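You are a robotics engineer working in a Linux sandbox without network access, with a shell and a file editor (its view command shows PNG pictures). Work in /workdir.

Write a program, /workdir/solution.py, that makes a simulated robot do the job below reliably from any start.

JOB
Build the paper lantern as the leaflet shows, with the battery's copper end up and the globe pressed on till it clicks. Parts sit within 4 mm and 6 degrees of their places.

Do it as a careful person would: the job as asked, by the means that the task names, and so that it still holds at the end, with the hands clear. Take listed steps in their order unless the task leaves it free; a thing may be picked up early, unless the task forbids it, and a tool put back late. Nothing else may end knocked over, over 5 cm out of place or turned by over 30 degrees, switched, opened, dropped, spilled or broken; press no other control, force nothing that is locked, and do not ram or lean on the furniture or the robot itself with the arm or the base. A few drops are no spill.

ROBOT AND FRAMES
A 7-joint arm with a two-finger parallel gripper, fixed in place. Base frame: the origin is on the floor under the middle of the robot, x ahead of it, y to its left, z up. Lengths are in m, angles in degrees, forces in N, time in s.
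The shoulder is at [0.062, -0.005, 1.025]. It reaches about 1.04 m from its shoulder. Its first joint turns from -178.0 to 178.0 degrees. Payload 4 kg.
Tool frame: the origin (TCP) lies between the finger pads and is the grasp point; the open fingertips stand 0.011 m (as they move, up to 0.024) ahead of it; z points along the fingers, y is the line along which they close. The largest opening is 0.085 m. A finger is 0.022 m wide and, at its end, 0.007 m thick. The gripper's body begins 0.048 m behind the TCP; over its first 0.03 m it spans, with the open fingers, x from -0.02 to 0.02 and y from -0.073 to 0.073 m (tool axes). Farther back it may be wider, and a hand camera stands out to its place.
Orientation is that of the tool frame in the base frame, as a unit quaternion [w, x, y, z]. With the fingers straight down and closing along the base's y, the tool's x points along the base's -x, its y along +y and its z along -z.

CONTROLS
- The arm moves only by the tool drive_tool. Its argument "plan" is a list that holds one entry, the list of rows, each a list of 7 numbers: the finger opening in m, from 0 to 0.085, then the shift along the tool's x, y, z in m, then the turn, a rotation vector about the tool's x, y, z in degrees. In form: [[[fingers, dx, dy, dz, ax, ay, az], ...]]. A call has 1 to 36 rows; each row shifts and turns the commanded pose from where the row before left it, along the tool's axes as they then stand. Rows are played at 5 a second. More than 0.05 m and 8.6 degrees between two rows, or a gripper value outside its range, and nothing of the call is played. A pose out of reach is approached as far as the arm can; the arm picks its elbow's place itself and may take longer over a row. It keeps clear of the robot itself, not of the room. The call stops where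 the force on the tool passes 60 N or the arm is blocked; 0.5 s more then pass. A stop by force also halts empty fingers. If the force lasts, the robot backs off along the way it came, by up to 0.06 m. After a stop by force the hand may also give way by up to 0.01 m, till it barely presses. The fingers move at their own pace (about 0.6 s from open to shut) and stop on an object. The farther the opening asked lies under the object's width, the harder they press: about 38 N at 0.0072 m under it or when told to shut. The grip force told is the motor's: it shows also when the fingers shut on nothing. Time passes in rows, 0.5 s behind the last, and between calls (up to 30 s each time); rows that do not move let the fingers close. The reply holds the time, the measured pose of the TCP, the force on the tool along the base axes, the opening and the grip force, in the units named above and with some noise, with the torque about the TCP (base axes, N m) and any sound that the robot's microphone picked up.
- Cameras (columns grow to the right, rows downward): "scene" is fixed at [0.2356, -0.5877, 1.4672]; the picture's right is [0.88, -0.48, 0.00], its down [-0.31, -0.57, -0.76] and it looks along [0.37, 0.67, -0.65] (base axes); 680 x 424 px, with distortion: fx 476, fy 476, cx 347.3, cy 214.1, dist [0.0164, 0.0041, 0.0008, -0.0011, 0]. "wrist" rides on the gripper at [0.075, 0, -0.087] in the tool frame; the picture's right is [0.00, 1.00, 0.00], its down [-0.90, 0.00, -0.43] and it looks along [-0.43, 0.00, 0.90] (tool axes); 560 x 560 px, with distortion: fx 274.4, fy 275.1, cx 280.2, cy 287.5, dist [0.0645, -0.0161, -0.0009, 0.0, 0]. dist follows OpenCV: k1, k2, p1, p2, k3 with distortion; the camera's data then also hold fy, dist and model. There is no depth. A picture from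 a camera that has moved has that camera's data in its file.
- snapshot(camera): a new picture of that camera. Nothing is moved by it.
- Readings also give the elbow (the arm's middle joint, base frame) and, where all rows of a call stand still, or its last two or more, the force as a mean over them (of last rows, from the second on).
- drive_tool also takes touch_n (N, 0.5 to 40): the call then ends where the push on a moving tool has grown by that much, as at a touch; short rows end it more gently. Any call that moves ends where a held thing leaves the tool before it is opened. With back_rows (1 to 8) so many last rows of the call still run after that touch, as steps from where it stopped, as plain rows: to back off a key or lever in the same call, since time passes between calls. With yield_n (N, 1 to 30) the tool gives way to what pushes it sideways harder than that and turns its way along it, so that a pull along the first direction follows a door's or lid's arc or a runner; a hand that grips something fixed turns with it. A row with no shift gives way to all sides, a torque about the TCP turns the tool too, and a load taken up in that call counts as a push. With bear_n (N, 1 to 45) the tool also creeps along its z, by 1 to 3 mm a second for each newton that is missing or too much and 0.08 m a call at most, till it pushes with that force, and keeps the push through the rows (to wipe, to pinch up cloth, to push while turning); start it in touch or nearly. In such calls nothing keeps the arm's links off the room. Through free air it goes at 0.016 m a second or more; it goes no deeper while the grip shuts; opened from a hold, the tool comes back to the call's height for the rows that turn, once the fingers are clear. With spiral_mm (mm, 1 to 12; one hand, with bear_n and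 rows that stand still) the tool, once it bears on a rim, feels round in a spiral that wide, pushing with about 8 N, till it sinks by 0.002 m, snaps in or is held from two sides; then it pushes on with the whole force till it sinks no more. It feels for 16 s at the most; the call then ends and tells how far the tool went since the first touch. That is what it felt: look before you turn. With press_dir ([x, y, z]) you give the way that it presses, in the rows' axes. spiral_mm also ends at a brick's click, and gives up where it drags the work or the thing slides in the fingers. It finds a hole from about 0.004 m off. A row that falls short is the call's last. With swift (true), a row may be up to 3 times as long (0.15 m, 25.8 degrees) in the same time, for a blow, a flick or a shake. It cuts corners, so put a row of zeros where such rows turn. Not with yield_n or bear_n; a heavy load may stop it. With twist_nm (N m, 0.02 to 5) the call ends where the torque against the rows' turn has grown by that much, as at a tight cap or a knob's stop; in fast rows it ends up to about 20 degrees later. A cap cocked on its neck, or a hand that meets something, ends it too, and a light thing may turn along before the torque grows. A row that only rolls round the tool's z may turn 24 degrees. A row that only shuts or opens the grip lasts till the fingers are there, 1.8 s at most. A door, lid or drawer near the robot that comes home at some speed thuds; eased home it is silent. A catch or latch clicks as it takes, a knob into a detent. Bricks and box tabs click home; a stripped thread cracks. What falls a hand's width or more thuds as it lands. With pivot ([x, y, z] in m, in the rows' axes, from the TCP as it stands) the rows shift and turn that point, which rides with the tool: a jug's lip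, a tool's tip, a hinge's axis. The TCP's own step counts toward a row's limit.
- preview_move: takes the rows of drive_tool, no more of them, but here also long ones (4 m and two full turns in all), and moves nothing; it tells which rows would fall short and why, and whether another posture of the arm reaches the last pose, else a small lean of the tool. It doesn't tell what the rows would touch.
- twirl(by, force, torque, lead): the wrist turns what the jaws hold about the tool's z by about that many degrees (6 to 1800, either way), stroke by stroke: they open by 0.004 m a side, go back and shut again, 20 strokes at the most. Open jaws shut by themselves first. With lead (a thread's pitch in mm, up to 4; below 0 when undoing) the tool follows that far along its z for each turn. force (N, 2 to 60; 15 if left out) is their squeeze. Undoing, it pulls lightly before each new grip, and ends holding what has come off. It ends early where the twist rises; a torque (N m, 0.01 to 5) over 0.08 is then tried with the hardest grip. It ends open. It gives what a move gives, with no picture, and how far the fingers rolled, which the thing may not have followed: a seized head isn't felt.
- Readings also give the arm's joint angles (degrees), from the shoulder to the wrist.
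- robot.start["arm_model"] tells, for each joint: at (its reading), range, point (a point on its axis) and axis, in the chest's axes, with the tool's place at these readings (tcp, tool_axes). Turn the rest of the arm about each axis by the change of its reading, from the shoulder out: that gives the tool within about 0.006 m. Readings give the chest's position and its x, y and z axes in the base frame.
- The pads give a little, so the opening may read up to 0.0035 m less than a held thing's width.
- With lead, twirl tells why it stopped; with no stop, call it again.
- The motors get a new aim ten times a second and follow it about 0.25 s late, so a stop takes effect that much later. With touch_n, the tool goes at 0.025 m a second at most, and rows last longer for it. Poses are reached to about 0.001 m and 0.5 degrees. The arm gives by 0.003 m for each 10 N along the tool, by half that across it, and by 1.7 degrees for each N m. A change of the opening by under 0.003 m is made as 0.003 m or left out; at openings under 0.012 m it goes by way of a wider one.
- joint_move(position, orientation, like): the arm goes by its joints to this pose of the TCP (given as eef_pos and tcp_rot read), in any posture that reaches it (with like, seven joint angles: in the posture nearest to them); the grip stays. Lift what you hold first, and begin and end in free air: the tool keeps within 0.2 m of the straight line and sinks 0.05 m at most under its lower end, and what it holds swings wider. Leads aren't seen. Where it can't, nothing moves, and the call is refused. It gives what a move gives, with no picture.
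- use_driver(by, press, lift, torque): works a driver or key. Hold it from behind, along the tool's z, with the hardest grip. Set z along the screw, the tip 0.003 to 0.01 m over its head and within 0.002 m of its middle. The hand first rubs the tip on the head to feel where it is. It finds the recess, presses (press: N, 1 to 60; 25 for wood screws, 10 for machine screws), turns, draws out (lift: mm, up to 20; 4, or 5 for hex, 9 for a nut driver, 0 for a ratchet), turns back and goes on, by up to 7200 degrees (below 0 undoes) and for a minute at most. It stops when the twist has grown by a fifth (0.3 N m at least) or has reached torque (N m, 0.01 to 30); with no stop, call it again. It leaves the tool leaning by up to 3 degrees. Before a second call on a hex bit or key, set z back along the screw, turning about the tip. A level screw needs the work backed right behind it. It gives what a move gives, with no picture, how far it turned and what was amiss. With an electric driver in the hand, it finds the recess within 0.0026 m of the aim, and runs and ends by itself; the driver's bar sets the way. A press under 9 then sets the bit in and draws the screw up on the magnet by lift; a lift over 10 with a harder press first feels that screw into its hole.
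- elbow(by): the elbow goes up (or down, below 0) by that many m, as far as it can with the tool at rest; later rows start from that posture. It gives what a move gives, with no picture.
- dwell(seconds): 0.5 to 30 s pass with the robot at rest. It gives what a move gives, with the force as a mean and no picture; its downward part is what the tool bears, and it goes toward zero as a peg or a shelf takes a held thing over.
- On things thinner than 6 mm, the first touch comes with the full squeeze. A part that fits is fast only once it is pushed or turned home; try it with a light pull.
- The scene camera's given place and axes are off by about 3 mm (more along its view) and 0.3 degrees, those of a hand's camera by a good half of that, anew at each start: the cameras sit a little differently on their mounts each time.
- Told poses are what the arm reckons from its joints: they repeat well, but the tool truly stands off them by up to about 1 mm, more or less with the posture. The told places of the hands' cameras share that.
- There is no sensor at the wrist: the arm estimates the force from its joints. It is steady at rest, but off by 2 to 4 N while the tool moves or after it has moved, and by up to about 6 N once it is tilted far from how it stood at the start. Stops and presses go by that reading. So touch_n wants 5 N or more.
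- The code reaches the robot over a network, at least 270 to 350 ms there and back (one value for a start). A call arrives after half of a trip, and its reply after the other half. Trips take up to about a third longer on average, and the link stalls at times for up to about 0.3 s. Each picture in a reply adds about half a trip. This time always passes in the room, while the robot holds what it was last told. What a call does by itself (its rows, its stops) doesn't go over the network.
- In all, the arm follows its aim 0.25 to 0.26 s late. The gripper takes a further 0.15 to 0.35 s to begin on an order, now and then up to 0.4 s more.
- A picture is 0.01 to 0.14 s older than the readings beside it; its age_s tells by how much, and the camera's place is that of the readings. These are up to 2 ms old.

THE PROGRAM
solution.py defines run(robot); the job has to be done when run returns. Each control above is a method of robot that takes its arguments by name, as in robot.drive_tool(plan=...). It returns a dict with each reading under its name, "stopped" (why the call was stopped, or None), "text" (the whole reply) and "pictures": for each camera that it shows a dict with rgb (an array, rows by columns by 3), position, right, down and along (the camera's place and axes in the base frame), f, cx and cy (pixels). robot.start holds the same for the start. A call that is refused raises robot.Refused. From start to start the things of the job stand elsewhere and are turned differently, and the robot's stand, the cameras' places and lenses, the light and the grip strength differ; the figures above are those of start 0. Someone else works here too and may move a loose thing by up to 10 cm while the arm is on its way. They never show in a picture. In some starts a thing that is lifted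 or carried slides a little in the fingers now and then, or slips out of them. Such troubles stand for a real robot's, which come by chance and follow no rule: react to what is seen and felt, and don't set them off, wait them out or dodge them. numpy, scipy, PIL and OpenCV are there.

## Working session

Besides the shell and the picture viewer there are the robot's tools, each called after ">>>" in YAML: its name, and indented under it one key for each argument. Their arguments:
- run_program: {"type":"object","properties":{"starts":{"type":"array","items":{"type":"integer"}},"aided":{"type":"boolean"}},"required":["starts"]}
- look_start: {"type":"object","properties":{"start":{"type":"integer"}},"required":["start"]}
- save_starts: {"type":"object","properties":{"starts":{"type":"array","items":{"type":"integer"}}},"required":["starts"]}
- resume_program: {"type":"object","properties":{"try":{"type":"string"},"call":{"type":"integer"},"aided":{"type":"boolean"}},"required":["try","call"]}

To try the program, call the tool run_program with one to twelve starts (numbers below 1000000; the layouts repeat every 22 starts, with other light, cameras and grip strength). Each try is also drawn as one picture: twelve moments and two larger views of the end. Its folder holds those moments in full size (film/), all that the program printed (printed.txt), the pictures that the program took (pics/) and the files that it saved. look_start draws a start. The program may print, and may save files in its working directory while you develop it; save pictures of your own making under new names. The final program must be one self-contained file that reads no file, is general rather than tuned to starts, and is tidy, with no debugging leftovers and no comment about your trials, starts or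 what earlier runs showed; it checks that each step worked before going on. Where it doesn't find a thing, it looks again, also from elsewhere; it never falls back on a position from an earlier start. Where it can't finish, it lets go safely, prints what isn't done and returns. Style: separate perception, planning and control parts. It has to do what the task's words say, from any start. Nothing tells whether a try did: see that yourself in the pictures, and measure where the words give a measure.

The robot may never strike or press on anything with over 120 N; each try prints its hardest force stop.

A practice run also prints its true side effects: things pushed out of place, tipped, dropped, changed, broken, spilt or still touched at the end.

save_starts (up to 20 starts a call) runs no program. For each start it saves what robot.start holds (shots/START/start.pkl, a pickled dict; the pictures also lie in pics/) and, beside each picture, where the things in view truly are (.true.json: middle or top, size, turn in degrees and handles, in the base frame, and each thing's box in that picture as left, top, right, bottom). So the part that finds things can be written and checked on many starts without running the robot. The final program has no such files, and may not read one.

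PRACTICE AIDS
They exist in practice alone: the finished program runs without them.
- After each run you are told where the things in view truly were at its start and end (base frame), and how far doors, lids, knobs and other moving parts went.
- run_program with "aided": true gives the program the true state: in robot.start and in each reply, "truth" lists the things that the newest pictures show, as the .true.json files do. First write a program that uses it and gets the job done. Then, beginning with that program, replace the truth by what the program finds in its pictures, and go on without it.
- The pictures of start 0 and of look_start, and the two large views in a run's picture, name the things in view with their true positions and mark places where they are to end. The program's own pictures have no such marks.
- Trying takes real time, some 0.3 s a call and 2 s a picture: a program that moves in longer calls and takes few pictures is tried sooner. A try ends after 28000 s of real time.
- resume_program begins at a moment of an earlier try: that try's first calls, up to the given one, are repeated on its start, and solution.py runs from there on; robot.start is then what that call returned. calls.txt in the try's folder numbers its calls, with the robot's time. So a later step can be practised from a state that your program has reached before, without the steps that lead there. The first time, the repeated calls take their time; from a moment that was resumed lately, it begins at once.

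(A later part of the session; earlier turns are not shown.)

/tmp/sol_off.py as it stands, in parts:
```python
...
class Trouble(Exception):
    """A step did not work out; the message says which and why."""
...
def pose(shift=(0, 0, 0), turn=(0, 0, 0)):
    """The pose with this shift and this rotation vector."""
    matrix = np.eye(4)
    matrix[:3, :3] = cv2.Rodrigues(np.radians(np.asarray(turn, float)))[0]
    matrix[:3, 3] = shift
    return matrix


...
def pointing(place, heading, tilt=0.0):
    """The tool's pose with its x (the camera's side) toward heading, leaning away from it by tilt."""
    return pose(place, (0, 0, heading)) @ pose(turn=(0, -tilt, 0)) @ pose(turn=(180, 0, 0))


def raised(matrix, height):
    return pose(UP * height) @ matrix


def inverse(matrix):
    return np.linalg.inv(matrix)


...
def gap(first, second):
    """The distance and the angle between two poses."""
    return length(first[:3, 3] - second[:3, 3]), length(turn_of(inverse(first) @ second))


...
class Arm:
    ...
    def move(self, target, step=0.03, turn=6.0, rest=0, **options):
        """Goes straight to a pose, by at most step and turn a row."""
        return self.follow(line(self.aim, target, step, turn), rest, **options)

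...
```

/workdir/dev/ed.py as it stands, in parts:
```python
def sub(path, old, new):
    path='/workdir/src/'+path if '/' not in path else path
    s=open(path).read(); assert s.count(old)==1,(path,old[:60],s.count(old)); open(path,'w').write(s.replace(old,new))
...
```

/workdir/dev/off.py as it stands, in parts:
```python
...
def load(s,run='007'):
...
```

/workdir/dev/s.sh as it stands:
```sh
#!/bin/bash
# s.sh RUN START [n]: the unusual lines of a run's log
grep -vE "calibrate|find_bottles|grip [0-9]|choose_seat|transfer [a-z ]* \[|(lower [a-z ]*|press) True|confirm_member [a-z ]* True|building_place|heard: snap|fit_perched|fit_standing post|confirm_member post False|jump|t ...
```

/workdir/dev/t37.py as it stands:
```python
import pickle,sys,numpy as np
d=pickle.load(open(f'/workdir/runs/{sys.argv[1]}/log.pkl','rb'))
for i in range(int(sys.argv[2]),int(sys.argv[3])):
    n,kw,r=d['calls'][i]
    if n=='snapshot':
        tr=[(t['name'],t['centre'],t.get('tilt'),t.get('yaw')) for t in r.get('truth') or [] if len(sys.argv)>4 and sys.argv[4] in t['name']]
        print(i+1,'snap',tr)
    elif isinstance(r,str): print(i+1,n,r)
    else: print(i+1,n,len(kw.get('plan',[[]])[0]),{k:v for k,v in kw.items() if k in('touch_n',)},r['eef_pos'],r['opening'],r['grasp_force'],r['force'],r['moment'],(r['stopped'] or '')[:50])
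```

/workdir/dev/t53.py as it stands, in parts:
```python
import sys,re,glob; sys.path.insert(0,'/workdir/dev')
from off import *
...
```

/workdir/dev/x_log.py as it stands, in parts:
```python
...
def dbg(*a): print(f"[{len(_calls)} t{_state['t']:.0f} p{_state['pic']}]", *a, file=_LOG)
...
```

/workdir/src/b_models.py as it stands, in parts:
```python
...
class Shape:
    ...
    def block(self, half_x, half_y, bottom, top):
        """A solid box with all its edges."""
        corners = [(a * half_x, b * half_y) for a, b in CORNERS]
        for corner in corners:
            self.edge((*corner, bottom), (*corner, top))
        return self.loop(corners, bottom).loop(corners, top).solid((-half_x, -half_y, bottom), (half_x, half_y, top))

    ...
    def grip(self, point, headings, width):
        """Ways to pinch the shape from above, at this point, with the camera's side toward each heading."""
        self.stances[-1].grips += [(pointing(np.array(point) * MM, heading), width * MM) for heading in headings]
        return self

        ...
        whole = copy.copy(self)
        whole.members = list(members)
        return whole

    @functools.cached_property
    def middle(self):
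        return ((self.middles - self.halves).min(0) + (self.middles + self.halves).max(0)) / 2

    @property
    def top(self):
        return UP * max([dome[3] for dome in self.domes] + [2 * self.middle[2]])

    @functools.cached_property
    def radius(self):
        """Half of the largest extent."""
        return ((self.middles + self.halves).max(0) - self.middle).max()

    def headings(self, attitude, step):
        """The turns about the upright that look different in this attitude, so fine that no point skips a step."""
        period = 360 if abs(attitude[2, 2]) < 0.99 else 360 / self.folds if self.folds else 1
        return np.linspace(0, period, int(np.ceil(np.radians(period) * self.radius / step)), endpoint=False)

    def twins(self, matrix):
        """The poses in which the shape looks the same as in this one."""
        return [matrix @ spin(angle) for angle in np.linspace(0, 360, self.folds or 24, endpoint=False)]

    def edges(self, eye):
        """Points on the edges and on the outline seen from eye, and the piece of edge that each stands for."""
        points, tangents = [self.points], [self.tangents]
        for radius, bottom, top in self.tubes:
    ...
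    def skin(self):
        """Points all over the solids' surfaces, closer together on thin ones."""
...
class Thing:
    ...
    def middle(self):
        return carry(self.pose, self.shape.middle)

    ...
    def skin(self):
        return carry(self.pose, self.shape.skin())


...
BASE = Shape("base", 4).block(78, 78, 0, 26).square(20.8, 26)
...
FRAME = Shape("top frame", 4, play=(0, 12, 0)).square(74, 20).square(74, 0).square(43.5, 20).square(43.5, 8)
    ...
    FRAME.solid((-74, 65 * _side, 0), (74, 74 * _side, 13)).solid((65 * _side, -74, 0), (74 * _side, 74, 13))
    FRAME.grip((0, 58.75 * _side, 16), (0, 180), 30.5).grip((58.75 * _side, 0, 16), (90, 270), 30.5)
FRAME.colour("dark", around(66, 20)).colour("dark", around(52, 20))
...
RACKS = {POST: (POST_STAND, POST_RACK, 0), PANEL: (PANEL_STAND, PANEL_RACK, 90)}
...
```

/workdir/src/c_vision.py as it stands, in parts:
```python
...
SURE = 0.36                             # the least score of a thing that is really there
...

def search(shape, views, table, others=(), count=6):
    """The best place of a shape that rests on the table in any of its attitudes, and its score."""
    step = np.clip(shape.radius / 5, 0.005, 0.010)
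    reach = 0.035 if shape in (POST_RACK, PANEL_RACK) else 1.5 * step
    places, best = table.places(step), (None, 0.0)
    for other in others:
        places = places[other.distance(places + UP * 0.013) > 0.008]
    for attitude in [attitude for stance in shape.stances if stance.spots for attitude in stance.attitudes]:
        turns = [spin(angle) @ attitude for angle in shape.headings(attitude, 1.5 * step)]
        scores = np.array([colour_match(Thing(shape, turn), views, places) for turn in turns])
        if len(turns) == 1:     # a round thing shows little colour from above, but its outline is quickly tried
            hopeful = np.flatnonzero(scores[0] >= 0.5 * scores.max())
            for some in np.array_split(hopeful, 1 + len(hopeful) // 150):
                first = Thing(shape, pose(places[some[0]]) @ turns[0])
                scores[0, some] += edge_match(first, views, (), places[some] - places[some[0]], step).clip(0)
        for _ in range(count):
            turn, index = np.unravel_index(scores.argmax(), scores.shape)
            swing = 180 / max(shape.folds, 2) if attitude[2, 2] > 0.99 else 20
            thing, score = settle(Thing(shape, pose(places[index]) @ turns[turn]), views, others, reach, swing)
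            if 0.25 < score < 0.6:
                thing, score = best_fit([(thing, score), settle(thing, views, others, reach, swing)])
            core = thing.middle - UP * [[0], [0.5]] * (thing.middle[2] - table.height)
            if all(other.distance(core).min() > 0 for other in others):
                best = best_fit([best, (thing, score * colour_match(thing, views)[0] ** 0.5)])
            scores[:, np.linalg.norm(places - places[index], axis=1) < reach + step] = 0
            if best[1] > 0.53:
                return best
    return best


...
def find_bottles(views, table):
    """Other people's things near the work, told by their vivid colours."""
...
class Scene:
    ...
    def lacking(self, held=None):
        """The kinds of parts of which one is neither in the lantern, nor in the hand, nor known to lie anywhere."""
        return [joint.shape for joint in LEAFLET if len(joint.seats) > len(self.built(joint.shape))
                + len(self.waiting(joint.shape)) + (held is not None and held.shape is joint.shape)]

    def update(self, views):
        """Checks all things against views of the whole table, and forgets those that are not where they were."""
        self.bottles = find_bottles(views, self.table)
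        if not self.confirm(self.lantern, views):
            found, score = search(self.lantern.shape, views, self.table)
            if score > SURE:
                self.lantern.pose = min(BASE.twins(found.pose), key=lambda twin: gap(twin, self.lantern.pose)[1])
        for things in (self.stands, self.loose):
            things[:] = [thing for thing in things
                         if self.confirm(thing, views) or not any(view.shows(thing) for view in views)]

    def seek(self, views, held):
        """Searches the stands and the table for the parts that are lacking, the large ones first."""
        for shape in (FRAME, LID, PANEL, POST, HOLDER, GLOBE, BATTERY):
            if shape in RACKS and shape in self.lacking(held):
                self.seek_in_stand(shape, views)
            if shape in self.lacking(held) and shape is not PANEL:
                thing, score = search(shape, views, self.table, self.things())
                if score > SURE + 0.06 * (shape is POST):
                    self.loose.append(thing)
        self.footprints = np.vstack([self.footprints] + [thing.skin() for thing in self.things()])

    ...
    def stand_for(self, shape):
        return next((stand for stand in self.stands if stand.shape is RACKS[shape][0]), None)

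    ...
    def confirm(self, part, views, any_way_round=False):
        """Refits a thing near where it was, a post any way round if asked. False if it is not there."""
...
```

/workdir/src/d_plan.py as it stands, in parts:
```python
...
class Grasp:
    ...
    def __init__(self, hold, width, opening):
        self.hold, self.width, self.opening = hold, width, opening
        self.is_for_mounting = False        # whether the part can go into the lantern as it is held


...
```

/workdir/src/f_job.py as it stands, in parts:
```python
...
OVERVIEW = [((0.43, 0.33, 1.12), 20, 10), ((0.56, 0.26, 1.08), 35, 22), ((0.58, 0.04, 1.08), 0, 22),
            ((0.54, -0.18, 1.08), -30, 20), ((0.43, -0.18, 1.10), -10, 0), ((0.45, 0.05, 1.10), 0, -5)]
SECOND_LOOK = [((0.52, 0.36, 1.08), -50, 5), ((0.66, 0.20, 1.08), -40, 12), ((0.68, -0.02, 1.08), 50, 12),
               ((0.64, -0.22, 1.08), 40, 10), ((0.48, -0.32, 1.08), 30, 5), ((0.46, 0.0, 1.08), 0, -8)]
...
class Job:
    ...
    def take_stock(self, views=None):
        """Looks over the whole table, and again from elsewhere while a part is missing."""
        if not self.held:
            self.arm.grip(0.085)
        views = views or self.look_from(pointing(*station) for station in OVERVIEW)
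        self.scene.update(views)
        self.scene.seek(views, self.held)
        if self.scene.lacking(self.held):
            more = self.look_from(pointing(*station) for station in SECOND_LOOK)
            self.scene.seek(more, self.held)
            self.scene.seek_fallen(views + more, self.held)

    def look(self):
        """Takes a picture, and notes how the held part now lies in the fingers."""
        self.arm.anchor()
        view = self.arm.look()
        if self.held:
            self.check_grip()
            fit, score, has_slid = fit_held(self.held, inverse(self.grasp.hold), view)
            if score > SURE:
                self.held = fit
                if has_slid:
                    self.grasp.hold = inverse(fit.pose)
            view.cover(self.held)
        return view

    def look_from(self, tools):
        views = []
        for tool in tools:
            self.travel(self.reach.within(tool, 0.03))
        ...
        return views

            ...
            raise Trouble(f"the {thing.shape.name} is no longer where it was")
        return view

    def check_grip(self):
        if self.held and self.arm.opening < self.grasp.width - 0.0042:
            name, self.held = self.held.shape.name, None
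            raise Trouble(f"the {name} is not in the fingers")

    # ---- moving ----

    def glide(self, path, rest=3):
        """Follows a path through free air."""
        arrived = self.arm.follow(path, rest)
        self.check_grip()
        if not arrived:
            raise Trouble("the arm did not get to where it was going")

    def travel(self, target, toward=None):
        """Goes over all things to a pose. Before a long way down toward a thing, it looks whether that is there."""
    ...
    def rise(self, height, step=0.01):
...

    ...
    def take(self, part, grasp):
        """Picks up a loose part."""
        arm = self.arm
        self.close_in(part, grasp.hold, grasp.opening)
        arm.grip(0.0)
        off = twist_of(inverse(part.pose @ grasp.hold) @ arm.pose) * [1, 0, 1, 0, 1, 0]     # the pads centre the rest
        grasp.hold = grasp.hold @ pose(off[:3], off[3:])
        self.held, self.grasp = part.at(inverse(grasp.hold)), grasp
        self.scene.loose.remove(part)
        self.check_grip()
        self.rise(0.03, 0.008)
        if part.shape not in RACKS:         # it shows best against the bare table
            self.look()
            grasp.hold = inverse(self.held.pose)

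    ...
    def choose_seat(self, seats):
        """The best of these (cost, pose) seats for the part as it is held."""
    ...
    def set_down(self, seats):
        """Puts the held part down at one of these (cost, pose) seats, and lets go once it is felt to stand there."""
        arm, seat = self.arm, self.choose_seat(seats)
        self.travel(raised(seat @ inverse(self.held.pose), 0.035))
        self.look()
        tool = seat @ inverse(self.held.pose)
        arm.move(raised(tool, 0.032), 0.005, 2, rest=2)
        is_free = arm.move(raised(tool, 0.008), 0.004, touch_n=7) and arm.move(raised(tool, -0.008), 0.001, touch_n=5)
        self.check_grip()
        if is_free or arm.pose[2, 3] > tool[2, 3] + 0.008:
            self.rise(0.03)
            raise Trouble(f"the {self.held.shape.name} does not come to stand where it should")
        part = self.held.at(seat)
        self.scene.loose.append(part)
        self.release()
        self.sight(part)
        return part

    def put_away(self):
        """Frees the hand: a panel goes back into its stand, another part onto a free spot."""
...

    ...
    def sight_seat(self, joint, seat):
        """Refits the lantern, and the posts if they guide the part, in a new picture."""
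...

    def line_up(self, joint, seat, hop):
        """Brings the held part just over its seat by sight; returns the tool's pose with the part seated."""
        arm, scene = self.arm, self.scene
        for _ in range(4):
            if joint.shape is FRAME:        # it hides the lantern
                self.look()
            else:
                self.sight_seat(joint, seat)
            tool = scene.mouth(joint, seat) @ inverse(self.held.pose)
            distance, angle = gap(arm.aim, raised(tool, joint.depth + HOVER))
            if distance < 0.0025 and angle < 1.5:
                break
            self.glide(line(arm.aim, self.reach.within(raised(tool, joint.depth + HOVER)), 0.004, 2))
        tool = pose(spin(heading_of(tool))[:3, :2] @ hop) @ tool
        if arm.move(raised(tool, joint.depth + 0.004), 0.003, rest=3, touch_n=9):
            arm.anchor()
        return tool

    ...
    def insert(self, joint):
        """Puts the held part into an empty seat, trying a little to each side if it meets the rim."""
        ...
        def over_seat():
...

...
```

```bash
cd /workdir && python3 - <<'E'
import sys; sys.path.insert(0,'/workdir/dev')
from ed import *
sub('b_models.py','''FRAME.grip((0, 58.75 * _side, 16), (0, 180), 30.5).grip((58.75 * _side, 0, 16), (90, 270), 30.5)''','''FRAME.grip((0, 58.75 * _side, 14.5), (0, 180), 30.5).grip((58.75 * _side, 0, 14.5), (90, 270), 30.5)''')
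sub('c_vision.py','''def search(shape, views, table, others=(), count=6):
    """The best place of a shape that rests on the table in any of its attitudes, and its score."""''','''def search(shape, views, table, others=(), near=None, count=6):
    """The best place of a shape that rests on the table in any of its attitudes, near a place if given; its score."""''')
sub('c_vision.py','''    places, best = table.places(step), (None, 0.0)
''','''    places, best = table.places(step), (None, 0.0)
    if near is not None:
        places = places[np.linalg.norm(places - near, axis=1) < 0.25]
''')
block('c_vision.py','''    def update(self, views):''','''        for things in (self.stands, self.loose):''','''    def find_lantern(self, views):
        """Refits the lantern, or searches for it round the place where it was. False if these views do not show it."""
        lantern = self.lantern
        if self.confirm(lantern, views):
            return True
        found, score = search(lantern.shape, views, self.table, near=lantern.place)
        if score > SURE:
            lantern.pose = min(BASE.twins(found.pose), key=lambda twin: gap(twin, lantern.pose)[1])
        return score > SURE

    def update(self, views):
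        """Checks the other things against views of the whole table, and forgets those that are not where they were."""
        self.bottles = find_bottles(views, self.table)
''')
sub('c_vision.py','''            if shape in RACKS and shape in self.lacking(held):
''','''            if shape in RACKS and (shape in self.lacking(held) or not self.stand_for(shape)):
''')
sub('d_plan.py','''        self.is_for_mounting = False        # whether''','''        self.reading = np.inf               # the opening as it read when the fingers had shut on the part
        self.is_for_mounting = False        # whether''')
sub('f_job.py','''        """Looks over the whole table, and again from elsewhere while a part is missing."""
        if not self.held:
            self.arm.grip(0.085)
        views = views or self.look_from(pointing(*station) for station in OVERVIEW)
        self.scene.update(views)
''','''        """Looks over the whole table, and again from elsewhere while a thing is missing."""
        if self.is_askew:
            self.put_away()
        if not self.held:
            self.arm.grip(0.085)
        views = views or self.look_from(pointing(*station) for station in OVERVIEW)
        if not self.scene.find_lantern(views):
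            if not self.scene.find_lantern(self.look_from(pointing(*station) for station in SECOND_LOOK)):
                raise Trouble("the lantern is not to be found")
        self.scene.update(views)
''')
sub('f_job.py','''            if score > SURE:
                self.held = fit
''','''            if score > SURE and not self.is_askew:
                self.held = fit
''')
block('f_job.py','''    def check_grip(self):''','''    # ---- moving ----''','''    @property
    def is_askew(self):
        """Whether the held part has rolled between the pads, which pries them apart."""
        return self.held is not None and self.arm.opening > self.grasp.reading + 0.0007

    def check_grip(self):
        if self.held and self.arm.opening < self.grasp.width - 0.0042:
            name, self.held = self.held.shape.name, None
            raise Trouble(f"the {name} is not in the fingers")
        if self.is_askew and self.grasp.is_for_mounting:
            self.grasp.is_for_mounting = False
            raise Trouble(f"the {self.held.shape.name} hangs askew in the fingers")

''')
sub('f_job.py','''        if self.held:
            body = np.vstack([body, self.held.skin()])
''','''        if self.held:                       # a part that is held by one side may droop
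            body = np.vstack([body, self.held.skin() + (0, 0, abs(self.held.middle[1]))])
''')
sub('f_job.py','''        arm.grip(0.0)
        off = twist_of''','''        arm.grip(0.0)
        grasp.reading = arm.opening
        off = twist_of''')
block('f_job.py','''        arm, seat = self.arm, self.choose_seat(seats)
''','''            self.rise(0.03)
            raise Trouble(f"the {self.held.shape.name} does not come''','''        arm, seat = self.arm, self.choose_seat(seats)
        droop = 0.05 * self.is_askew        # the table will level it
        self.travel(raised(seat @ inverse(self.held.pose), 0.035 + droop))
        self.look()
        tool = seat @ inverse(self.held.pose)
        arm.move(raised(tool, 0.032 + droop), 0.005, 2, rest=2)
        is_free = arm.move(raised(tool, 0.008), 0.004, touch_n=7) and arm.move(raised(tool, -0.008), 0.001, touch_n=5)
        self.check_grip()
        if is_free or arm.pose[2, 3] > tool[2, 3] + 0.008 + droop / 4:
''')
sub('f_job.py','''        if joint.shape is FRAME:
            self.travel(raised(over_seat() @ pose((-0.11, 0, 0)), 0.02))
            self.sight_seat(joint, seat)
        self.travel(over_seat(), lantern)
''','''        if joint.shape is FRAME:            # it will hide the lantern, so that is sighted from beside it
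            self.travel(raised(over_seat() @ pose((-0.11, 0, 0)), 0.02))
            self.sight_seat(joint, seat)
        self.travel(over_seat(), None if joint.shape is FRAME else lantern)
''')
sub('f_job.py','''            if joint.shape is FRAME:        # it hides the lantern
''','''            if joint.shape is FRAME:
''')
E
grep -n "search(" src/*.py dev/x_*.py | grep -v "def "; cat dev/x_drop.py dev/x_plan.py; awk 'length>120' src/*.py
```

```text
src/c_vision.py:578:        found, score = search(lantern.shape, views, self.table, near=lantern.place)
src/c_vision.py:596:                thing, score = search(shape, views, self.table, self.things())
src/c_vision.py:634:            found, score = best_fit(search(model, views, self.table, self.things()) for model in models)
src/f_job.py:35:            base, score = search(BASE, views, Table(views, ROUGH_TABLE))


import os
_DROPS = {}
_oldfollow = Arm.follow
def _follow(self, path, rest=0, **options):
    job = _state.get('job')
    if job and job.held and self.width == 0 and not options and job.grasp.is_for_mounting:
        name = job.held.shape.name; key = (name, len(job.scene.built(job.held.shape)))
        if key in _DROPS:
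            path = [step for a, b in zip([self.aim, *path], path) for step in line(a, b, 0.045, 8)]
            for i, step in enumerate(path):
                _DROPS[key] -= gap(([self.aim] + path)[0] if i == 0 else path[i - 1], step)[0]
                if _DROPS[key] < 0:
                    del _DROPS[key]; part = [self.aim] + path[:i + 4]
                    rows = [[0.0 if k < i else max(0.013, job.grasp.width + 0.004), *map(float, twist_of(inverse(a) @ b))] for k, (a, b) in enumerate(zip(part, part[1:]))][:36]
                    self._call('drive_tool', plan=[rows]); self.anchor(); _oldfollow(self, [self.aim]); dbg('DROPPED', key, self.pose[:3, 3])
                    _state['dropped'] = name
                    return False
    return _oldfollow(self, path, rest, **options)
Arm.follow = _follow
_oldjob = Job.__init__
def _job(self, robot):
    _oldjob(self, robot); _state['job'] = self
    rng = np.random.default_rng(int(robot.start['pictures']['wrist']['rgb'].sum()))
    for name, count, low, high in _PLAN:
        _DROPS[name, int(rng.integers(count))] = rng.uniform(low, high)
    dbg('drops', _DROPS)
Job.__init__ = _job
_oldstock = Job.take_stock
def _stock(self, views=None):
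    _oldstock(self, views)
    name = _state.pop('dropped', None)
    if name:
        tr = {}
        for c in _calls[-40:]:
            if c[0] == 'snapshot':
                for t in c[2].get('truth') or []:
                    if name.split()[-1] in t['name'] and 'stand' not in t['name']: tr[tuple(np.round(t['centre'], 2))] = (t['centre'], t['tilt'])
        dbg('TRUTH', list(tr.values())); dbg('FOUND', [(p.middle.round(3).tolist(), round(lean_of(p.pose))) for p in self.scene.loose if p.shape.name == name])
Job.take_stock = _stock
_PLAN = [("battery", 1, 0.04, 0.25), ("post", 4, 0.04, 0.3), ("top frame", 1, 0.03, 0.3), ("lid", 1, 0.03, 0.35)]
```

```bash
cd /workdir && cat dev/replay.py dev/build.sh
```

```text
"""replay.py RUNDIR : runs the current build against the recorded replies, till the calls differ in kind."""
import pickle,sys,os,glob
class Stop(BaseException): pass
class Replay:
    replay=1
    class Refused(Exception): pass
    def __init__(s,d,limit=1e9): s.start=d['start']; s.calls=d['calls']; s.i=0; s.limit=limit
    def __getattr__(s,name):
        def call(**kw):
            if s.i>=min(len(s.calls),s.limit) or s.calls[s.i][0]!=name: raise Stop(s.i)
            r=s.calls[s.i][2]; s.i+=1
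            if isinstance(r,str): raise s.Refused(r)
            if name=='snapshot':
                import cv2
                r=dict(r,pictures={k:dict(p,rgb=cv2.imdecode(p['rgb'],1)) for k,p in r['pictures'].items()})
            return r
        return call
if __name__=='__main__':
    d=pickle.load(open(sys.argv[1]+'/log.pkl','rb')); os.makedirs('/tmp/rp',exist_ok=True); os.chdir('/tmp/rp')
    exec(compile(open('/workdir/solution.py').read(),'/workdir/solution.py','exec'),globals())
    try: run(Replay(d))
    except Stop as e: print('diverged at',e)
#!/bin/bash
# usage: build.sh [extra files appended for development]
cd /workdir; cat src/[a-z]_*.py "$@" > solution.py; python3 -m py_compile solution.py
```

```bash
cd /workdir && cat > dev/x_hybrid.py <<'E'


# ---- development only: answers the first calls from the log of the try that is being resumed ----
class Hybrid:
    def __init__(s, robot, path, count):
        d = pickle.load(open(path, 'rb')); s.robot, s.start, s.calls, s.i = robot, d['start'], d['calls'][:count], 0
        s.Refused = robot.Refused
    def __getattr__(s, name):
        def call(**kw):
            if s.i >= len(s.calls): return getattr(s.robot, name)(**kw)
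            n, _, r = s.calls[s.i]; s.i += 1
            assert n == name, ('diverged', s.i)
            if name == 'snapshot':
                r = dict(r, pictures={k: dict(p, rgb=cv2.imdecode(p['rgb'], 1)) for k, p in r['pictures'].items()})
            return r
        return call
_run3 = run
def run(robot): _run3(Hybrid(robot, *_HYBRID))
E
echo "_HYBRID = ('/workdir/runs/030_start75/log.pkl', 348)" > dev/x_which.py; dev/build.sh dev/x_log.py dev/x_which.py dev/x_hybrid.py
```

```text
(no output)
```

>>> resume_program:
  try: "030_start75"
  call: 348
  aided: true

```text
start 75: the program ran to its end; ended at 1012 s after 69 calls; force stops 0; side effects: none; picture: runs/031_start75/film.png
truly, at the start (base frame, m): lantern base middle [0.642, 0.128, 0.753], turned 164.0 degrees; lamp holder middle [0.452, 0.065, 0.765], turned 7.0 degrees; battery middle [0.38, 0.046, 0.765], turned 12.0 degrees; grooved post middle [0.411, 0.423, 0.821], turned 87.0 degrees; paper panel middle [0.544, 0.43, 0.811], turned 3.0 degrees; grooved post middle [0.409, 0.379, 0.821], turned 177.0 degrees; paper panel middle [0.546, 0.393, 0.811], turned 3.0 degrees; grooved post middle [0.406, 0.335, 0.821], turned 87.0 degrees; paper panel middle [0.548, 0.342, 0.811], turned 3.0 degrees; grooved post middle [0.404, 0.291, 0.821], turned 177.0 degrees; paper panel middle [0.55, 0.298, 0.811], turned 3.0 degrees; top frame middle [0.646, -0.073, 0.75], turned -93.0 degrees; lantern lid middle [0.447, -0.187, 0.755], turned -7.0 degrees; lamp globe middle [0.477, 0.165, 0.763], turned -140.0 degrees; post stand middle [0.407, 0.357, 0.754], turned -93.0 degrees; panel stand middle [0.547, 0.368, 0.753], turned -87.0 degrees
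truly, at the end (base frame, m): lantern base middle [0.588, 0.234, 0.753], turned 141.0 degrees; paper panel middle [0.554, 0.192, 0.831], turned -39.0 degrees; grooved post middle [0.511, 0.226, 0.823], turned -39.0 degrees; grooved post middle [0.597, 0.157, 0.823], turned 51.0 degrees; top frame middle [0.59, 0.235, 0.899], turned -39.0 degrees; lantern lid middle [0.59, 0.235, 0.917], turned -128.0 degrees
The lantern is built.
```

```bash
cd /workdir && sed -n '/^\[34[0-9]/,$p' runs/031_start75/dbg.txt | cut -c1-150 | head -50; python3 dev/t37.py 031_start75 348 360 frame
```

```text
[345 t789 p95] grip 30.8 
[347 t791 p96] choose_seat [0.591, 0.072, 0.917] head -17 tilt 0 
[348 t797 p96] TROUBLE the top frame hangs askew in the fingers
[348 t797 p96] building_place [0.607, 0.129, 0.74] by [-0.  0.  0. -0.  0.  0.] span 0.563 
[348 t797 p96] choose_seat [0.651, -0.179, 0.767] head -0 tilt 0 
[350 t832 p97] fit_held top frame 0.35 by -1.2 -0.6 10.0 0.0 -0.3 -0.1 SLID 
[369 t872 p104] fit_resting base -0.03 moved -0.4 0.1 0.0 0.0 -0.0 0.1 
[369 t872 p104] search base 0.48 [0.589, 0.235, 0.753] lean 0 (38s)
[369 t872 p104] find_bottles [[0.423, -0.39], [0.431, -0.3], [0.514, -0.341]] 
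[369 t872 p104] fit_resting panel stand 0.30 moved -5.6 -10.3 -0.0 0.0 -0.0 2.3 
[369 t872 p104] search stand with panels 0.27 [0.27, 0.007, 0.808] lean 0 (20s)
[369 t872 p104] search panel stand 0.25 [0.365, -0.299, 0.753] lean 0 (15s)
[369 t872 p104] transfer top frame [0.65, -0.179, 0.767] head 0 tilt 0 
[378 t918 p107] grip 30.8 
[380 t921 p108] choose_seat [0.635, 0.198, 0.915] head 51 tilt 0 
[382 t928 p109] fit_held top frame 0.71 by 0.2 0.1 6.4 0.0 1.0 -0.0 SLID 
[382 t928 p109] confirm_member post False 0.00 -0.0 0.0 0.0 -0.0 -0.0 -0.0 
[382 t928 p109] confirm_member post False 0.00 -0.0 -0.0 0.0 0.0 -0.0 -0.0 
[382 t928 p109] confirm_member post False 0.10 -0.0 -0.0 0.0 0.0 -0.0 -0.0 
[388 t942 p110] lower top frame True at 0.4 0.0 -0.2 0.2 -0.1 -0.1 F [1.  0.8 6. ] (6s)
[392 t947 p111] confirm_member top frame True 0.65 0.1 -0.1 0.1 0.1 -0.0 0.0 
[392 t947 p111] fit_perched top frame 0.59 0.1 -1.0 2.8 -3.6 0.1 0.0 
[392 t947 p111] transfer lid [0.449, -0.186, 0.779] head 38 tilt 0 
[401 t966 p114] grip 23.6 
[403 t968 p115] choose_seat [0.589, 0.235, 0.942] head -84 tilt 0 
[408 t986 p116] lower lid True at -0.1 -1.3 0.5 0.5 0.1 0.0 F [ 0.1 -1.   4.9] (5s)
[412 t992 p117] confirm_member lid True 0.84 -0.4 0.0 -0.1 0.0 -0.1 0.2 
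[412 t992 p117] fit_perched lid 0.70 0.4 -0.1 2.8 -0.1 -4.2 0.2 
[416 t1003 p119] confirm_member top frame True 0.77 0.3 -0.0 -0.0 0.0 -0.0 -0.1 
[416 t1003 p119] fit_perched top frame 0.63 0.5 0.4 2.7 3.5 -0.3 -0.3 
[416 t1003 p119] confirm_member lid True 0.83 -0.2 0.3 -0.1 -0.0 0.0 0.2 
[416 t1003 p119] fit_perched lid 0.84 -0.7 0.7 0.1 0.5 1.0 0.1 
[417 t1011 p119] end 280 {'base': -0.03, 'post': 0.2, 'holder': 0.69, 'heldholder': 0.75, 'battery': 0.65, 'heldbattery': 0.6, 'globe': 0.51, 'heldglo
349 drive_tool 24 {} [0.6511, -0.1791, 0.8531] 0.0325 27.8 [0.6, -0.9, 1.0] [0.07, 0.19, 0.12] 
350 snap [('top frame', [0.652, -0.123, 0.815], 15, -91.0)]
351 drive_tool 3 {} [0.6501, -0.18, 0.8496] 0.0325 28.1 [0.7, -1.0, -0.6] [0.14, 0.26, 0.13] 
352 drive_tool 19 {'touch_n': 7} [0.6501, -0.1796, 0.7763] 0.0313 27.7 [1.2, -1.1, 3.1] [0.24, 0.24, 0.21] 
353 drive_tool 17 {'touch_n': 5} [0.6503, -0.1791, 0.7749] 0.0308 27.9 [0.2, -0.2, 2.3] [0.16, 0.0, 0.25] stopped in row 5: the force on the tool changed by
354 drive_tool 1 {} [0.6502, -0.179, 0.7747] 0.0444 0.1 [2.0, -1.7, 1.6] [0.21, 0.37, 0.07] 
355 drive_tool 8 {} [0.6507, -0.1794, 0.8148] 0.0444 0.0 [0.4, -1.0, -1.2] [0.25, 0.17, -0.06] 
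356 snap [('top frame', [0.649, -0.121, 0.75], 0, -90.0)]
357 drive_tool 1 {} [0.6507, -0.1794, 0.8147] 0.0852 0.0 [0.4, -1.1, -1.2] [0.27, 0.16, -0.07] 
358 drive_tool 27 {} [0.4295, 0.3293, 1.1211] 0.0852 0.0 [2.7, -2.1, 0.0] [0.2, 0.31, 0.06] 
359 snap [('top frame', [0.649, -0.121, 0.75], 0, -90.0)]
360 drive_tool 10 {} [0.5601, 0.2595, 1.0798] 0.0852 0.1 [1.0, -1.2, 0.3] [-0.05, 0.36, 0.14] 
```

View /workdir/runs/031_start75/film.png

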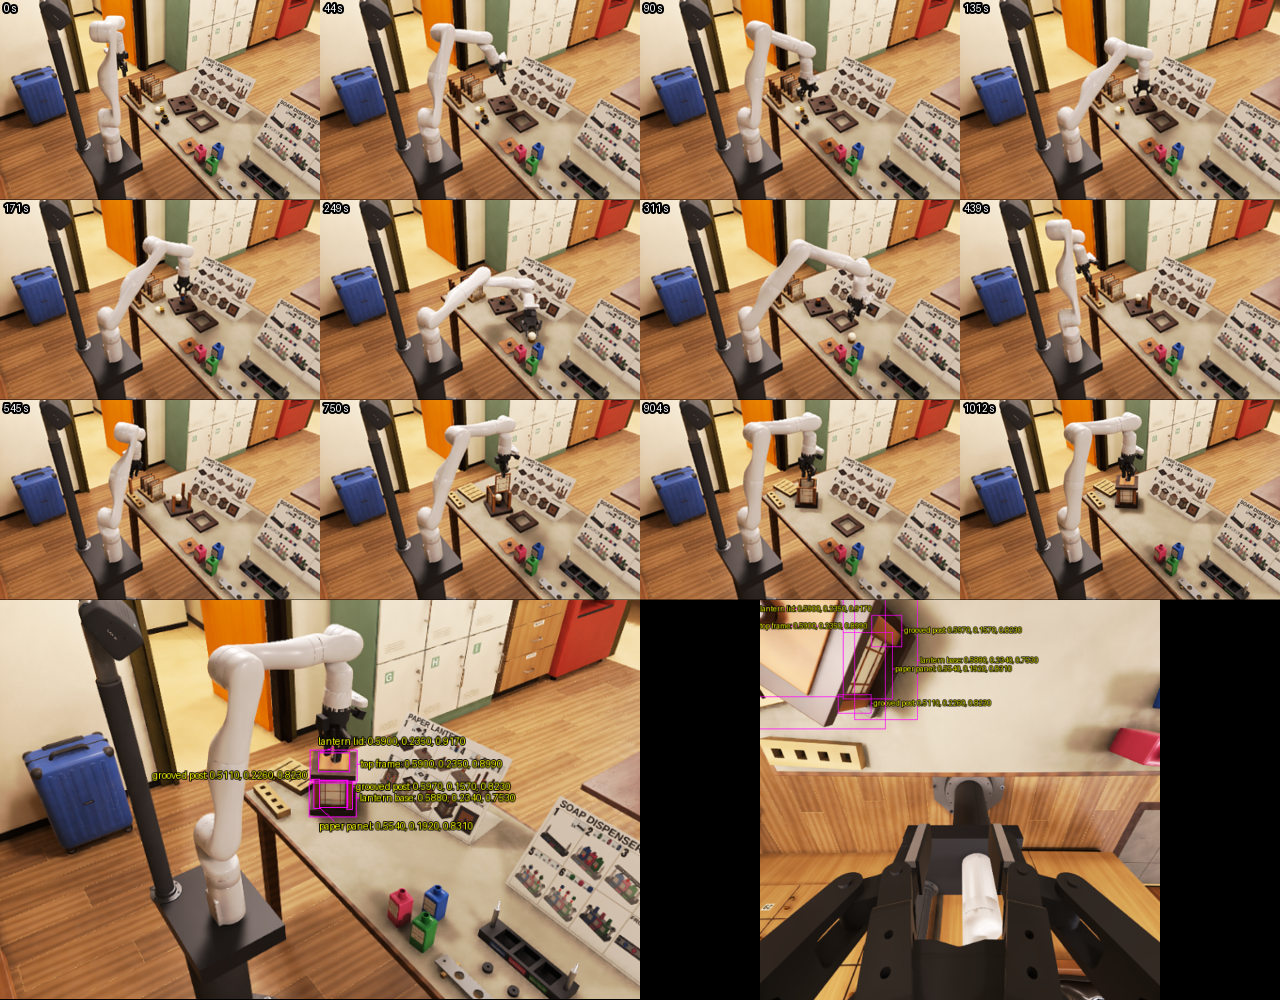

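```bash
cd /workdir && sed -i 's/58.75 \* _side, 14.5)/58.75 * _side, 14)/; s/58.75 \* _side, 0, 14.5)/58.75 * _side, 0, 14)/' src/b_models.py && grep -n "58.75" src/b_models.py && dev/build.sh dev/x_log.py
```

```text
305:    FRAME.grip((0, 58.75 * _side, 14), (0, 180), 30.5).grip((58.75 * _side, 0, 14), (90, 270), 30.5)
```

>>> run_program:
  starts: [80,81,82,83,84,85]
  aided: true

```text
start 80: the program ran to its end; ended at 898 s after 397 calls; force stops 0; side effects: none; picture: runs/032_start80/film.png
truly, at the start (base frame, m): lantern base middle [0.66, 0.123, 0.753], turned -90.0 degrees; lamp holder middle [0.53, 0.158, 0.765], turned -156.0 degrees; battery middle [0.782, 0.231, 0.765], turned 1.0 degrees; grooved post middle [0.45, 0.427, 0.821], turned 91.0 degrees; paper panel middle [0.595, 0.373, 0.811], turned 0.0 degrees; grooved post middle [0.451, 0.384, 0.821], turned -179.0 degrees; paper panel middle [0.595, 0.336, 0.811], turned 0.0 degrees; grooved post middle [0.452, 0.34, 0.821], turned 91.0 degrees; paper panel middle [0.595, 0.285, 0.811], turned 0.0 degrees; grooved post middle [0.453, 0.296, 0.821], turned -179.0 degrees; paper panel middle [0.595, 0.241, 0.811], turned 0.0 degrees; top frame middle [0.685, -0.143, 0.75], turned -27.0 degrees; lantern lid middle [0.491, -0.15, 0.755], turned 178.0 degrees; lamp globe middle [0.523, -0.015, 0.763], turned -166.0 degrees; panel stand middle [0.595, 0.311, 0.753], turned -90.0 degrees; pink conditioner bottle middle [0.48, -0.295, 0.798], turned -96.0 degrees
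truly, at the end (base frame, m): lantern base middle [0.614, 0.106, 0.753], turned -90.0 degrees; grooved post middle [0.559, 0.05, 0.823], turned 2.0 degrees; paper panel middle [0.614, 0.161, 0.831], turned 0.0 degrees; grooved post middle [0.669, 0.161, 0.823], turned 180.0 degrees; grooved post middle [0.559, 0.161, 0.823], turned -90.0 degrees; paper panel middle [0.559, 0.106, 0.831], turned -90.0 degrees; top frame middle [0.614, 0.106, 0.899], turned 90.0 degrees; lantern lid middle [0.615, 0.106, 0.917], turned -180.0 degrees
The lantern is built.

start 81: the program ran to its end; ended at 969 s after 420 calls; force stops 0; side effects: none; picture: runs/032_start81/film.png
truly, at the start (base frame, m): lantern base middle [0.684, 0.088, 0.753], turned -77.0 degrees; lamp holder middle [0.551, 0.149, 0.765], turned 169.0 degrees; battery middle [0.483, 0.03, 0.765], turned 49.0 degrees; grooved post middle [0.475, 0.341, 0.821], turned 91.0 degrees; paper panel middle [0.634, 0.366, 0.811], turned -3.0 degrees; grooved post middle [0.476, 0.297, 0.821], turned -179.0 degrees; paper panel middle [0.632, 0.328, 0.811], turned -3.0 degrees; grooved post middle [0.477, 0.253, 0.821], turned 91.0 degrees; paper panel middle [0.629, 0.278, 0.811], turned -3.0 degrees; grooved post middle [0.478, 0.209, 0.821], turned -179.0 degrees; paper panel middle [0.627, 0.234, 0.811], turned -3.0 degrees; top frame middle [0.696, -0.136, 0.75], turned -11.0 degrees; lantern lid middle [0.497, -0.099, 0.755], turned -116.0 degrees; lamp globe middle [0.466, 0.099, 0.763], turned -18.0 degrees; pink conditioner bottle middle [0.48, -0.345, 0.798], turned -96.0 degrees; blue shampoo bottle middle [0.565, -0.39, 0.798], turned -85.0 degrees
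truly, at the end (base frame, m): lantern base middle [0.617, 0.077, 0.753], turned -76.0 degrees; grooved post middle [0.55, 0.118, 0.823], turned -76.0 degrees; paper panel middle [0.604, 0.132, 0.831], turned 14.0 degrees; grooved post middle [0.657, 0.144, 0.823], turned -166.0 degrees; paper panel middle [0.562, 0.065, 0.831], turned -76.0 degrees; grooved post middle [0.576, 0.011, 0.823], turned 14.0 degrees; top frame middle [0.617, 0.078, 0.899], turned -76.0 degrees; lantern lid middle [0.616, 0.078, 0.917], turned -166.0 degrees; post stand middle [0.476, 0.275, 0.754], turned -89.0 degrees
The lantern is built.

start 82: the program ran to its end; ended at 970 s after 407 calls; force stops 0; side effects: none; picture: runs/032_start82/film.png
truly, at the start (base frame, m): lantern base middle [0.69, 0.039, 0.753], turned 73.0 degrees; lamp holder middle [0.537, 0.022, 0.765], turned -168.0 degrees; battery middle [0.527, 0.089, 0.765], turned -78.0 degrees; grooved post middle [0.48, 0.288, 0.821], turned 85.0 degrees; paper panel middle [0.616, 0.32, 0.811], turned 4.0 degrees; grooved post middle [0.476, 0.244, 0.821], turned 175.0 degrees; paper panel middle [0.619, 0.283, 0.811], turned 4.0 degrees; grooved post middle [0.473, 0.2, 0.821], turned 85.0 degrees; paper panel middle [0.622, 0.232, 0.811], turned 4.0 degrees; grooved post middle [0.469, 0.156, 0.821], turned 175.0 degrees; paper panel middle [0.625, 0.188, 0.811], turned 4.0 degrees; top frame middle [0.72, -0.222, 0.75], turned -108.0 degrees; lantern lid middle [0.547, -0.151, 0.755], turned -69.0 degrees; lamp globe middle [0.434, 0.06, 0.763], turned 168.0 degrees; pink conditioner bottle middle [0.48, -0.395, 0.798], turned -96.0 degrees; blue shampoo bottle middle [0.565, -0.44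, 0.798], turned -85.0 degrees
truly, at the end (base frame, m): lantern base middle [0.623, 0.029, 0.753], turned 73.0 degrees; grooved post middle [0.586, 0.098, 0.823], turned -106.0 degrees; paper panel middle [0.571, 0.044, 0.831], turned 74.0 degrees; grooved post middle [0.555, -0.008, 0.823], turned -16.0 degrees; grooved post middle [0.691, 0.066, 0.823], turned 163.0 degrees; paper panel middle [0.639, 0.082, 0.831], turned -17.0 degrees; top frame middle [0.624, 0.029, 0.899], turned 73.0 degrees; lantern lid middle [0.624, 0.028, 0.917], turned 163.0 degrees; post stand middle [0.474, 0.221, 0.754], turned -95.0 degrees; panel stand middle [0.62, 0.258, 0.753], turned -86.0 degrees
The lantern is built.

start 83: the program ran to its end; ended at 856 s after 378 calls; force stops 0; side effects: none; picture: runs/032_start83/film.png
truly, at the start (base frame, m): lantern base middle [0.75, -0.002, 0.753], turned 94.0 degrees; lamp holder middle [0.522, 0.034, 0.765], turned 118.0 degrees; battery middle [0.635, -0.001, 0.765], turned 14.0 degrees; grooved post middle [0.609, 0.244, 0.821], turned 80.0 degrees; paper panel middle [0.737, 0.257, 0.811], turned 5.0 degrees; grooved post middle [0.602, 0.201, 0.821], turned 170.0 degrees; paper panel middle [0.741, 0.22, 0.811], turned 5.0 degrees; grooved post middle [0.594, 0.158, 0.821], turned 80.0 degrees; paper panel middle [0.745, 0.17, 0.811], turned 5.0 degrees; grooved post middle [0.587, 0.114, 0.821], turned 170.0 degrees; paper panel middle [0.749, 0.126, 0.811], turned 5.0 degrees; top frame middle [0.735, -0.209, 0.75], turned 145.0 degrees; lantern lid middle [0.538, -0.292, 0.755], turned 136.0 degrees; lamp globe middle [0.509, -0.067, 0.763], turned -60.0 degrees; pink conditioner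 bottle middle [0.53, -0.445, 0.798], turned -96.0 degrees; blue shampoo bottle middle [0.615, -0.49, 0.798], turned -85.0 degrees
truly, at the end (base frame, m): lantern base middle [0.602, -0.032, 0.753], turned 94.0 degrees; grooved post middle [0.543, 0.019, 0.823], turned -86.0 degrees; paper panel middle [0.597, 0.023, 0.831], turned 3.0 degrees; grooved post middle [0.653, 0.026, 0.823], turned -176.0 degrees; top frame middle [0.602, -0.032, 0.899], turned 4.0 degrees; lantern lid middle [0.602, -0.033, 0.917], turned 4.0 degrees; post stand middle [0.598, 0.179, 0.754], turned -100.0 degrees
The lantern is built.

start 84: the program ran to its end; ended at 946 s after 404 calls; force stops 0; side effects: none; picture: runs/032_start84/film.png
truly, at the start (base frame, m): lantern base middle [0.759, -0.027, 0.753], turned -168.0 degrees; lamp holder middle [0.561, -0.011, 0.765], turned 66.0 degrees; battery middle [0.623, -0.026, 0.765], turned -155.0 degrees; grooved post middle [0.58, 0.276, 0.821], turned 79.0 degrees; paper panel middle [0.723, 0.249, 0.811], turned -9.0 degrees; grooved post middle [0.572, 0.233, 0.821], turned 169.0 degrees; paper panel middle [0.717, 0.212, 0.811], turned -9.0 degrees; grooved post middle [0.564, 0.19, 0.821], turned 79.0 degrees; paper panel middle [0.709, 0.163, 0.811], turned -9.0 degrees; grooved post middle [0.556, 0.147, 0.821], turned 169.0 degrees; paper panel middle [0.702, 0.119, 0.811], turned -9.0 degrees; top frame middle [0.795, -0.265, 0.75], turned 23.0 degrees; lantern lid middle [0.578, -0.257, 0.755], turned -102.0 degrees; lamp globe middle [0.579, -0.12, 0.763], turned 162.0 degrees; pink conditioner bottle middle [0.58, -0.445, 0.798], turned -96.0 degrees; green body soap bottle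 middle [0.575, -0.54, 0.798], turned -82.0 degrees
truly, at the end (base frame, m): lantern base middle [0.622, -0.028, 0.753], turned -168.0 degrees; grooved post middle [0.665, 0.037, 0.823], turned -168.0 degrees; paper panel middle [0.611, 0.027, 0.831], turned 12.0 degrees; grooved post middle [0.557, 0.015, 0.823], turned -78.0 degrees; grooved post middle [0.579, -0.093, 0.823], turned 12.0 degrees; top frame middle [0.622, -0.027, 0.899], turned 102.0 degrees; lantern lid middle [0.622, -0.027, 0.917], turned -78.0 degrees; post stand middle [0.568, 0.211, 0.754], turned -101.0 degrees
The lantern is built.

start 85: the program ran to its end; ended at 859 s after 379 calls; force stops 0; side effects: none; picture: runs/032_start85/film.png
truly, at the start (base frame, m): lantern base middle [0.662, 0.082, 0.753], turned -88.0 degrees; lamp holder middle [0.477, 0.06, 0.765], turned 120.0 degrees; battery middle [0.539, -0.058, 0.765], turned -53.0 degrees; grooved post middle [0.471, 0.367, 0.821], turned 84.0 degrees; paper panel middle [0.619, 0.368, 0.811], turned -6.0 degrees; grooved post middle [0.467, 0.323, 0.821], turned 174.0 degrees; paper panel middle [0.615, 0.33, 0.811], turned -6.0 degrees; grooved post middle [0.463, 0.279, 0.821], turned 84.0 degrees; paper panel middle [0.611, 0.28, 0.811], turned -6.0 degrees; grooved post middle [0.459, 0.235, 0.821], turned 174.0 degrees; paper panel middle [0.606, 0.237, 0.811], turned -6.0 degrees; top frame middle [0.674, -0.143, 0.75], turned -82.0 degrees; lantern lid middle [0.493, -0.212, 0.755], turned -20.0 degrees; lamp globe middle [0.464, -0.019, 0.763], turned -2.0 degrees; pink conditioner bottle middle [0.48, -0.345, 0.798], turned -96.0 degrees; blue shampoo bottle middle [0.565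, -0.39, 0.798], turned -85.0 degrees
truly, at the end (base frame, m): lantern base middle [0.624, 0.065, 0.753], turned -88.0 degrees; grooved post middle [0.568, 0.118, 0.823], turned -88.0 degrees; paper panel middle [0.623, 0.12, 0.831], turned 2.0 degrees; grooved post middle [0.677, 0.121, 0.823], turned -178.0 degrees; paper panel middle [0.569, 0.063, 0.831], turned -88.0 degrees; grooved post middle [0.571, 0.008, 0.823], turned 3.0 degrees; top frame middle [0.624, 0.066, 0.899], turned -88.0 degrees; lantern lid middle [0.623, 0.066, 0.917], turned 2.0 degrees; post stand middle [0.465, 0.301, 0.754], turned -96.0 degrees
The lantern is built.
```

```bash
cd /workdir; python3 dev/chk.py 032; for s in 80 81 82 83 84 85; do echo "== $s"; dev/s.sh 032 $s 14 130; done
```

```text
032_start80 13 parts; worst xy,z,tilt,yaw: [(1.0, 'lid'), (1.0, 'holder'), (0.0, 'holder'), (1.5, 'post')]
032_start81 13 parts; worst xy,z,tilt,yaw: [(2.1, 'panel'), (1.0, 'holder'), (0.0, 'holder'), (0.8, 'post')]
032_start82 13 parts; worst xy,z,tilt,yaw: [(1.4, 'lid'), (1.0, 'holder'), (0.0, 'holder'), (1.0, 'panel')]
032_start83 13 parts; worst xy,z,tilt,yaw: [(1.4, 'panel'), (1.0, 'holder'), (0.0, 'holder'), (1.2, 'post')]
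032_start84 13 parts; worst xy,z,tilt,yaw: [(1.4, 'panel'), (1.0, 'holder'), (0.0, 'holder'), (1.0, 'panel')]
032_start85 13 parts; worst xy,z,tilt,yaw: [(1.4, 'battery'), (1.0, 'holder'), (0.0, 'holder'), (0.9, 'post')]
== 80
[88 t236 p31] fit_held globe 0.77 by 0.8 0.1 0.8 -0.1 -1.6 -0.0 SLID 
[94 t248 p32] fit_resting globe 0.49 moved -0.2 -0.4 -0.0 0.0 0.0 0.0 
[147 t364 p45]    stop: stopped in row 4: the held thing left the tool; the commanded pose is now the measured one z 0.8858 stoppe
== 81
[57 t157 p20]    stop: stopped in row 5: the held thing left the tool; the commanded pose is now the measured one z 0.831 stopped 
[57 t157 p20] TROUBLE the battery is not in the fingers
[70 t182 p26] search battery 0.71 [0.485, 0.031, 0.764] lean 0 
[75 t198 p28] fit_resting battery 0.06 moved -4.6 6.0 0.0 -0.0 -0.0 -0.0 
[75 t198 p28] TROUBLE the battery is no longer where it was
[88 t224 p34] fit_resting battery -0.00 moved 0.1 0.0 0.0 -0.0 0.0 0.0 
[88 t224 p34] search battery 0.73 [0.553, -0.01, 0.764] lean 0 (3s)
[177 t432 p61]    stop: stopped in row 2: it sank and bears again, or is held from two sides; the commanded pose is now the  z 0.8
[192 t462 p62]    stop: stopped in row 4: the held thing left the tool; the commanded pose is now the measured one z 0.8835 stoppe
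== 82
== 83
== 84
[29 t102 p12] fit_resting holder -0.01 moved 0.1 -0.0 0.0 0.0 0.0 -0.0 
[29 t102 p12] TROUBLE the holder is no longer where it was
[42 t128 p18] fit_resting holder 0.01 moved -0.1 0.0 -0.0 -0.0 -0.0 -0.0 
[42 t128 p18] search holder 0.60 [0.58, 0.06, 0.765] lean 0 
[154 t400 p52]    stop: stopped in row 2: it sank and bears again, or is held from two sides; the commanded pose is now the  z 0.8
== 85
[22 t57 p10] search stand with panels 0.49 [0.613, 0.306, 0.808] lean 0 (43s)
[127 t309 p42] fit_held globe 0.74 by 0.8 0.0 -1.8 -0.1 -0.3 -0.0 SLID 
[134 t329 p44]    stop: stopped in row 2: it sank and bears again, or is held from two sides; the commanded pose is now the  z 0.8
```

```bash
cd /workdir && cat > dev/t54.py <<'E'
import pickle,glob,re,numpy as np
n=0
for f in sorted(glob.glob('/workdir/runs/0*_start*/dbg.txt')):
    name=f.split('/')[3]; txt=open(f).read()
    if name[:3]<'012' or '] drops' in txt or 'resumed with' in txt or name[:3]=='031': continue
    n+=1
    ev=re.findall(r'\[(\d+) t\d+ p\d+\] TROUBLE the ([a-z ]+) is not in the fingers',txt)
    if not ev: continue
    try: d=pickle.load(open(f.replace('dbg.txt','log.pkl'),'rb')); calls=d['calls']
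    except Exception: print(name,ev); continue
    for i,part in ev:
        i=int(i); j=i-1
        while j>0 and not (calls[j][0]=='drive_tool' and calls[j][1]['plan'][0][0][0]>0): j-=1
        a,b=np.array(calls[j][2]['eef_pos']),np.array(calls[i-1][2].get('eef_pos',[0,0,0]))
        print(name,part,'calls after grip',i-j-2,'moved',((b-a)*1e3).round(),'built' if 'is built' in open(f.replace('dbg.txt','printed.txt')).read() else 'FAILED')
print(n)
E
python3 dev/t54.py
```

```text
013_start23 panel calls after grip 1 moved [-1.  0. 31.] FAILED
017_start25 battery calls after grip 4 moved [ 28.  26. 176.] FAILED
017_start26 holder calls after grip 4 moved [ 0. -0. 99.] FAILED
019_start40 panel calls after grip 1 moved [ 0.  0. 30.] built
020_start32 panel calls after grip 1 moved [-1.  0. 30.] FAILED
024_start58 panel calls after grip 2 moved [ 0.  1. 30.] built
029_start71 battery calls after grip 2 moved [ 0.  1. 30.] built
030_start74 panel calls after grip 1 moved [-0.  0. 30.] built
030_start75 top frame calls after grip 35 moved [-117.  409.  322.] FAILED
032_start81 battery calls after grip 2 moved [-0.  0. 30.] built
68
```

```bash
cd /workdir && dev/build.sh dev/x_log.py && ls runs | tail -3 && wc -l solution.py
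```

```text
032_start83
032_start84
032_start85
2066 solution.py
```

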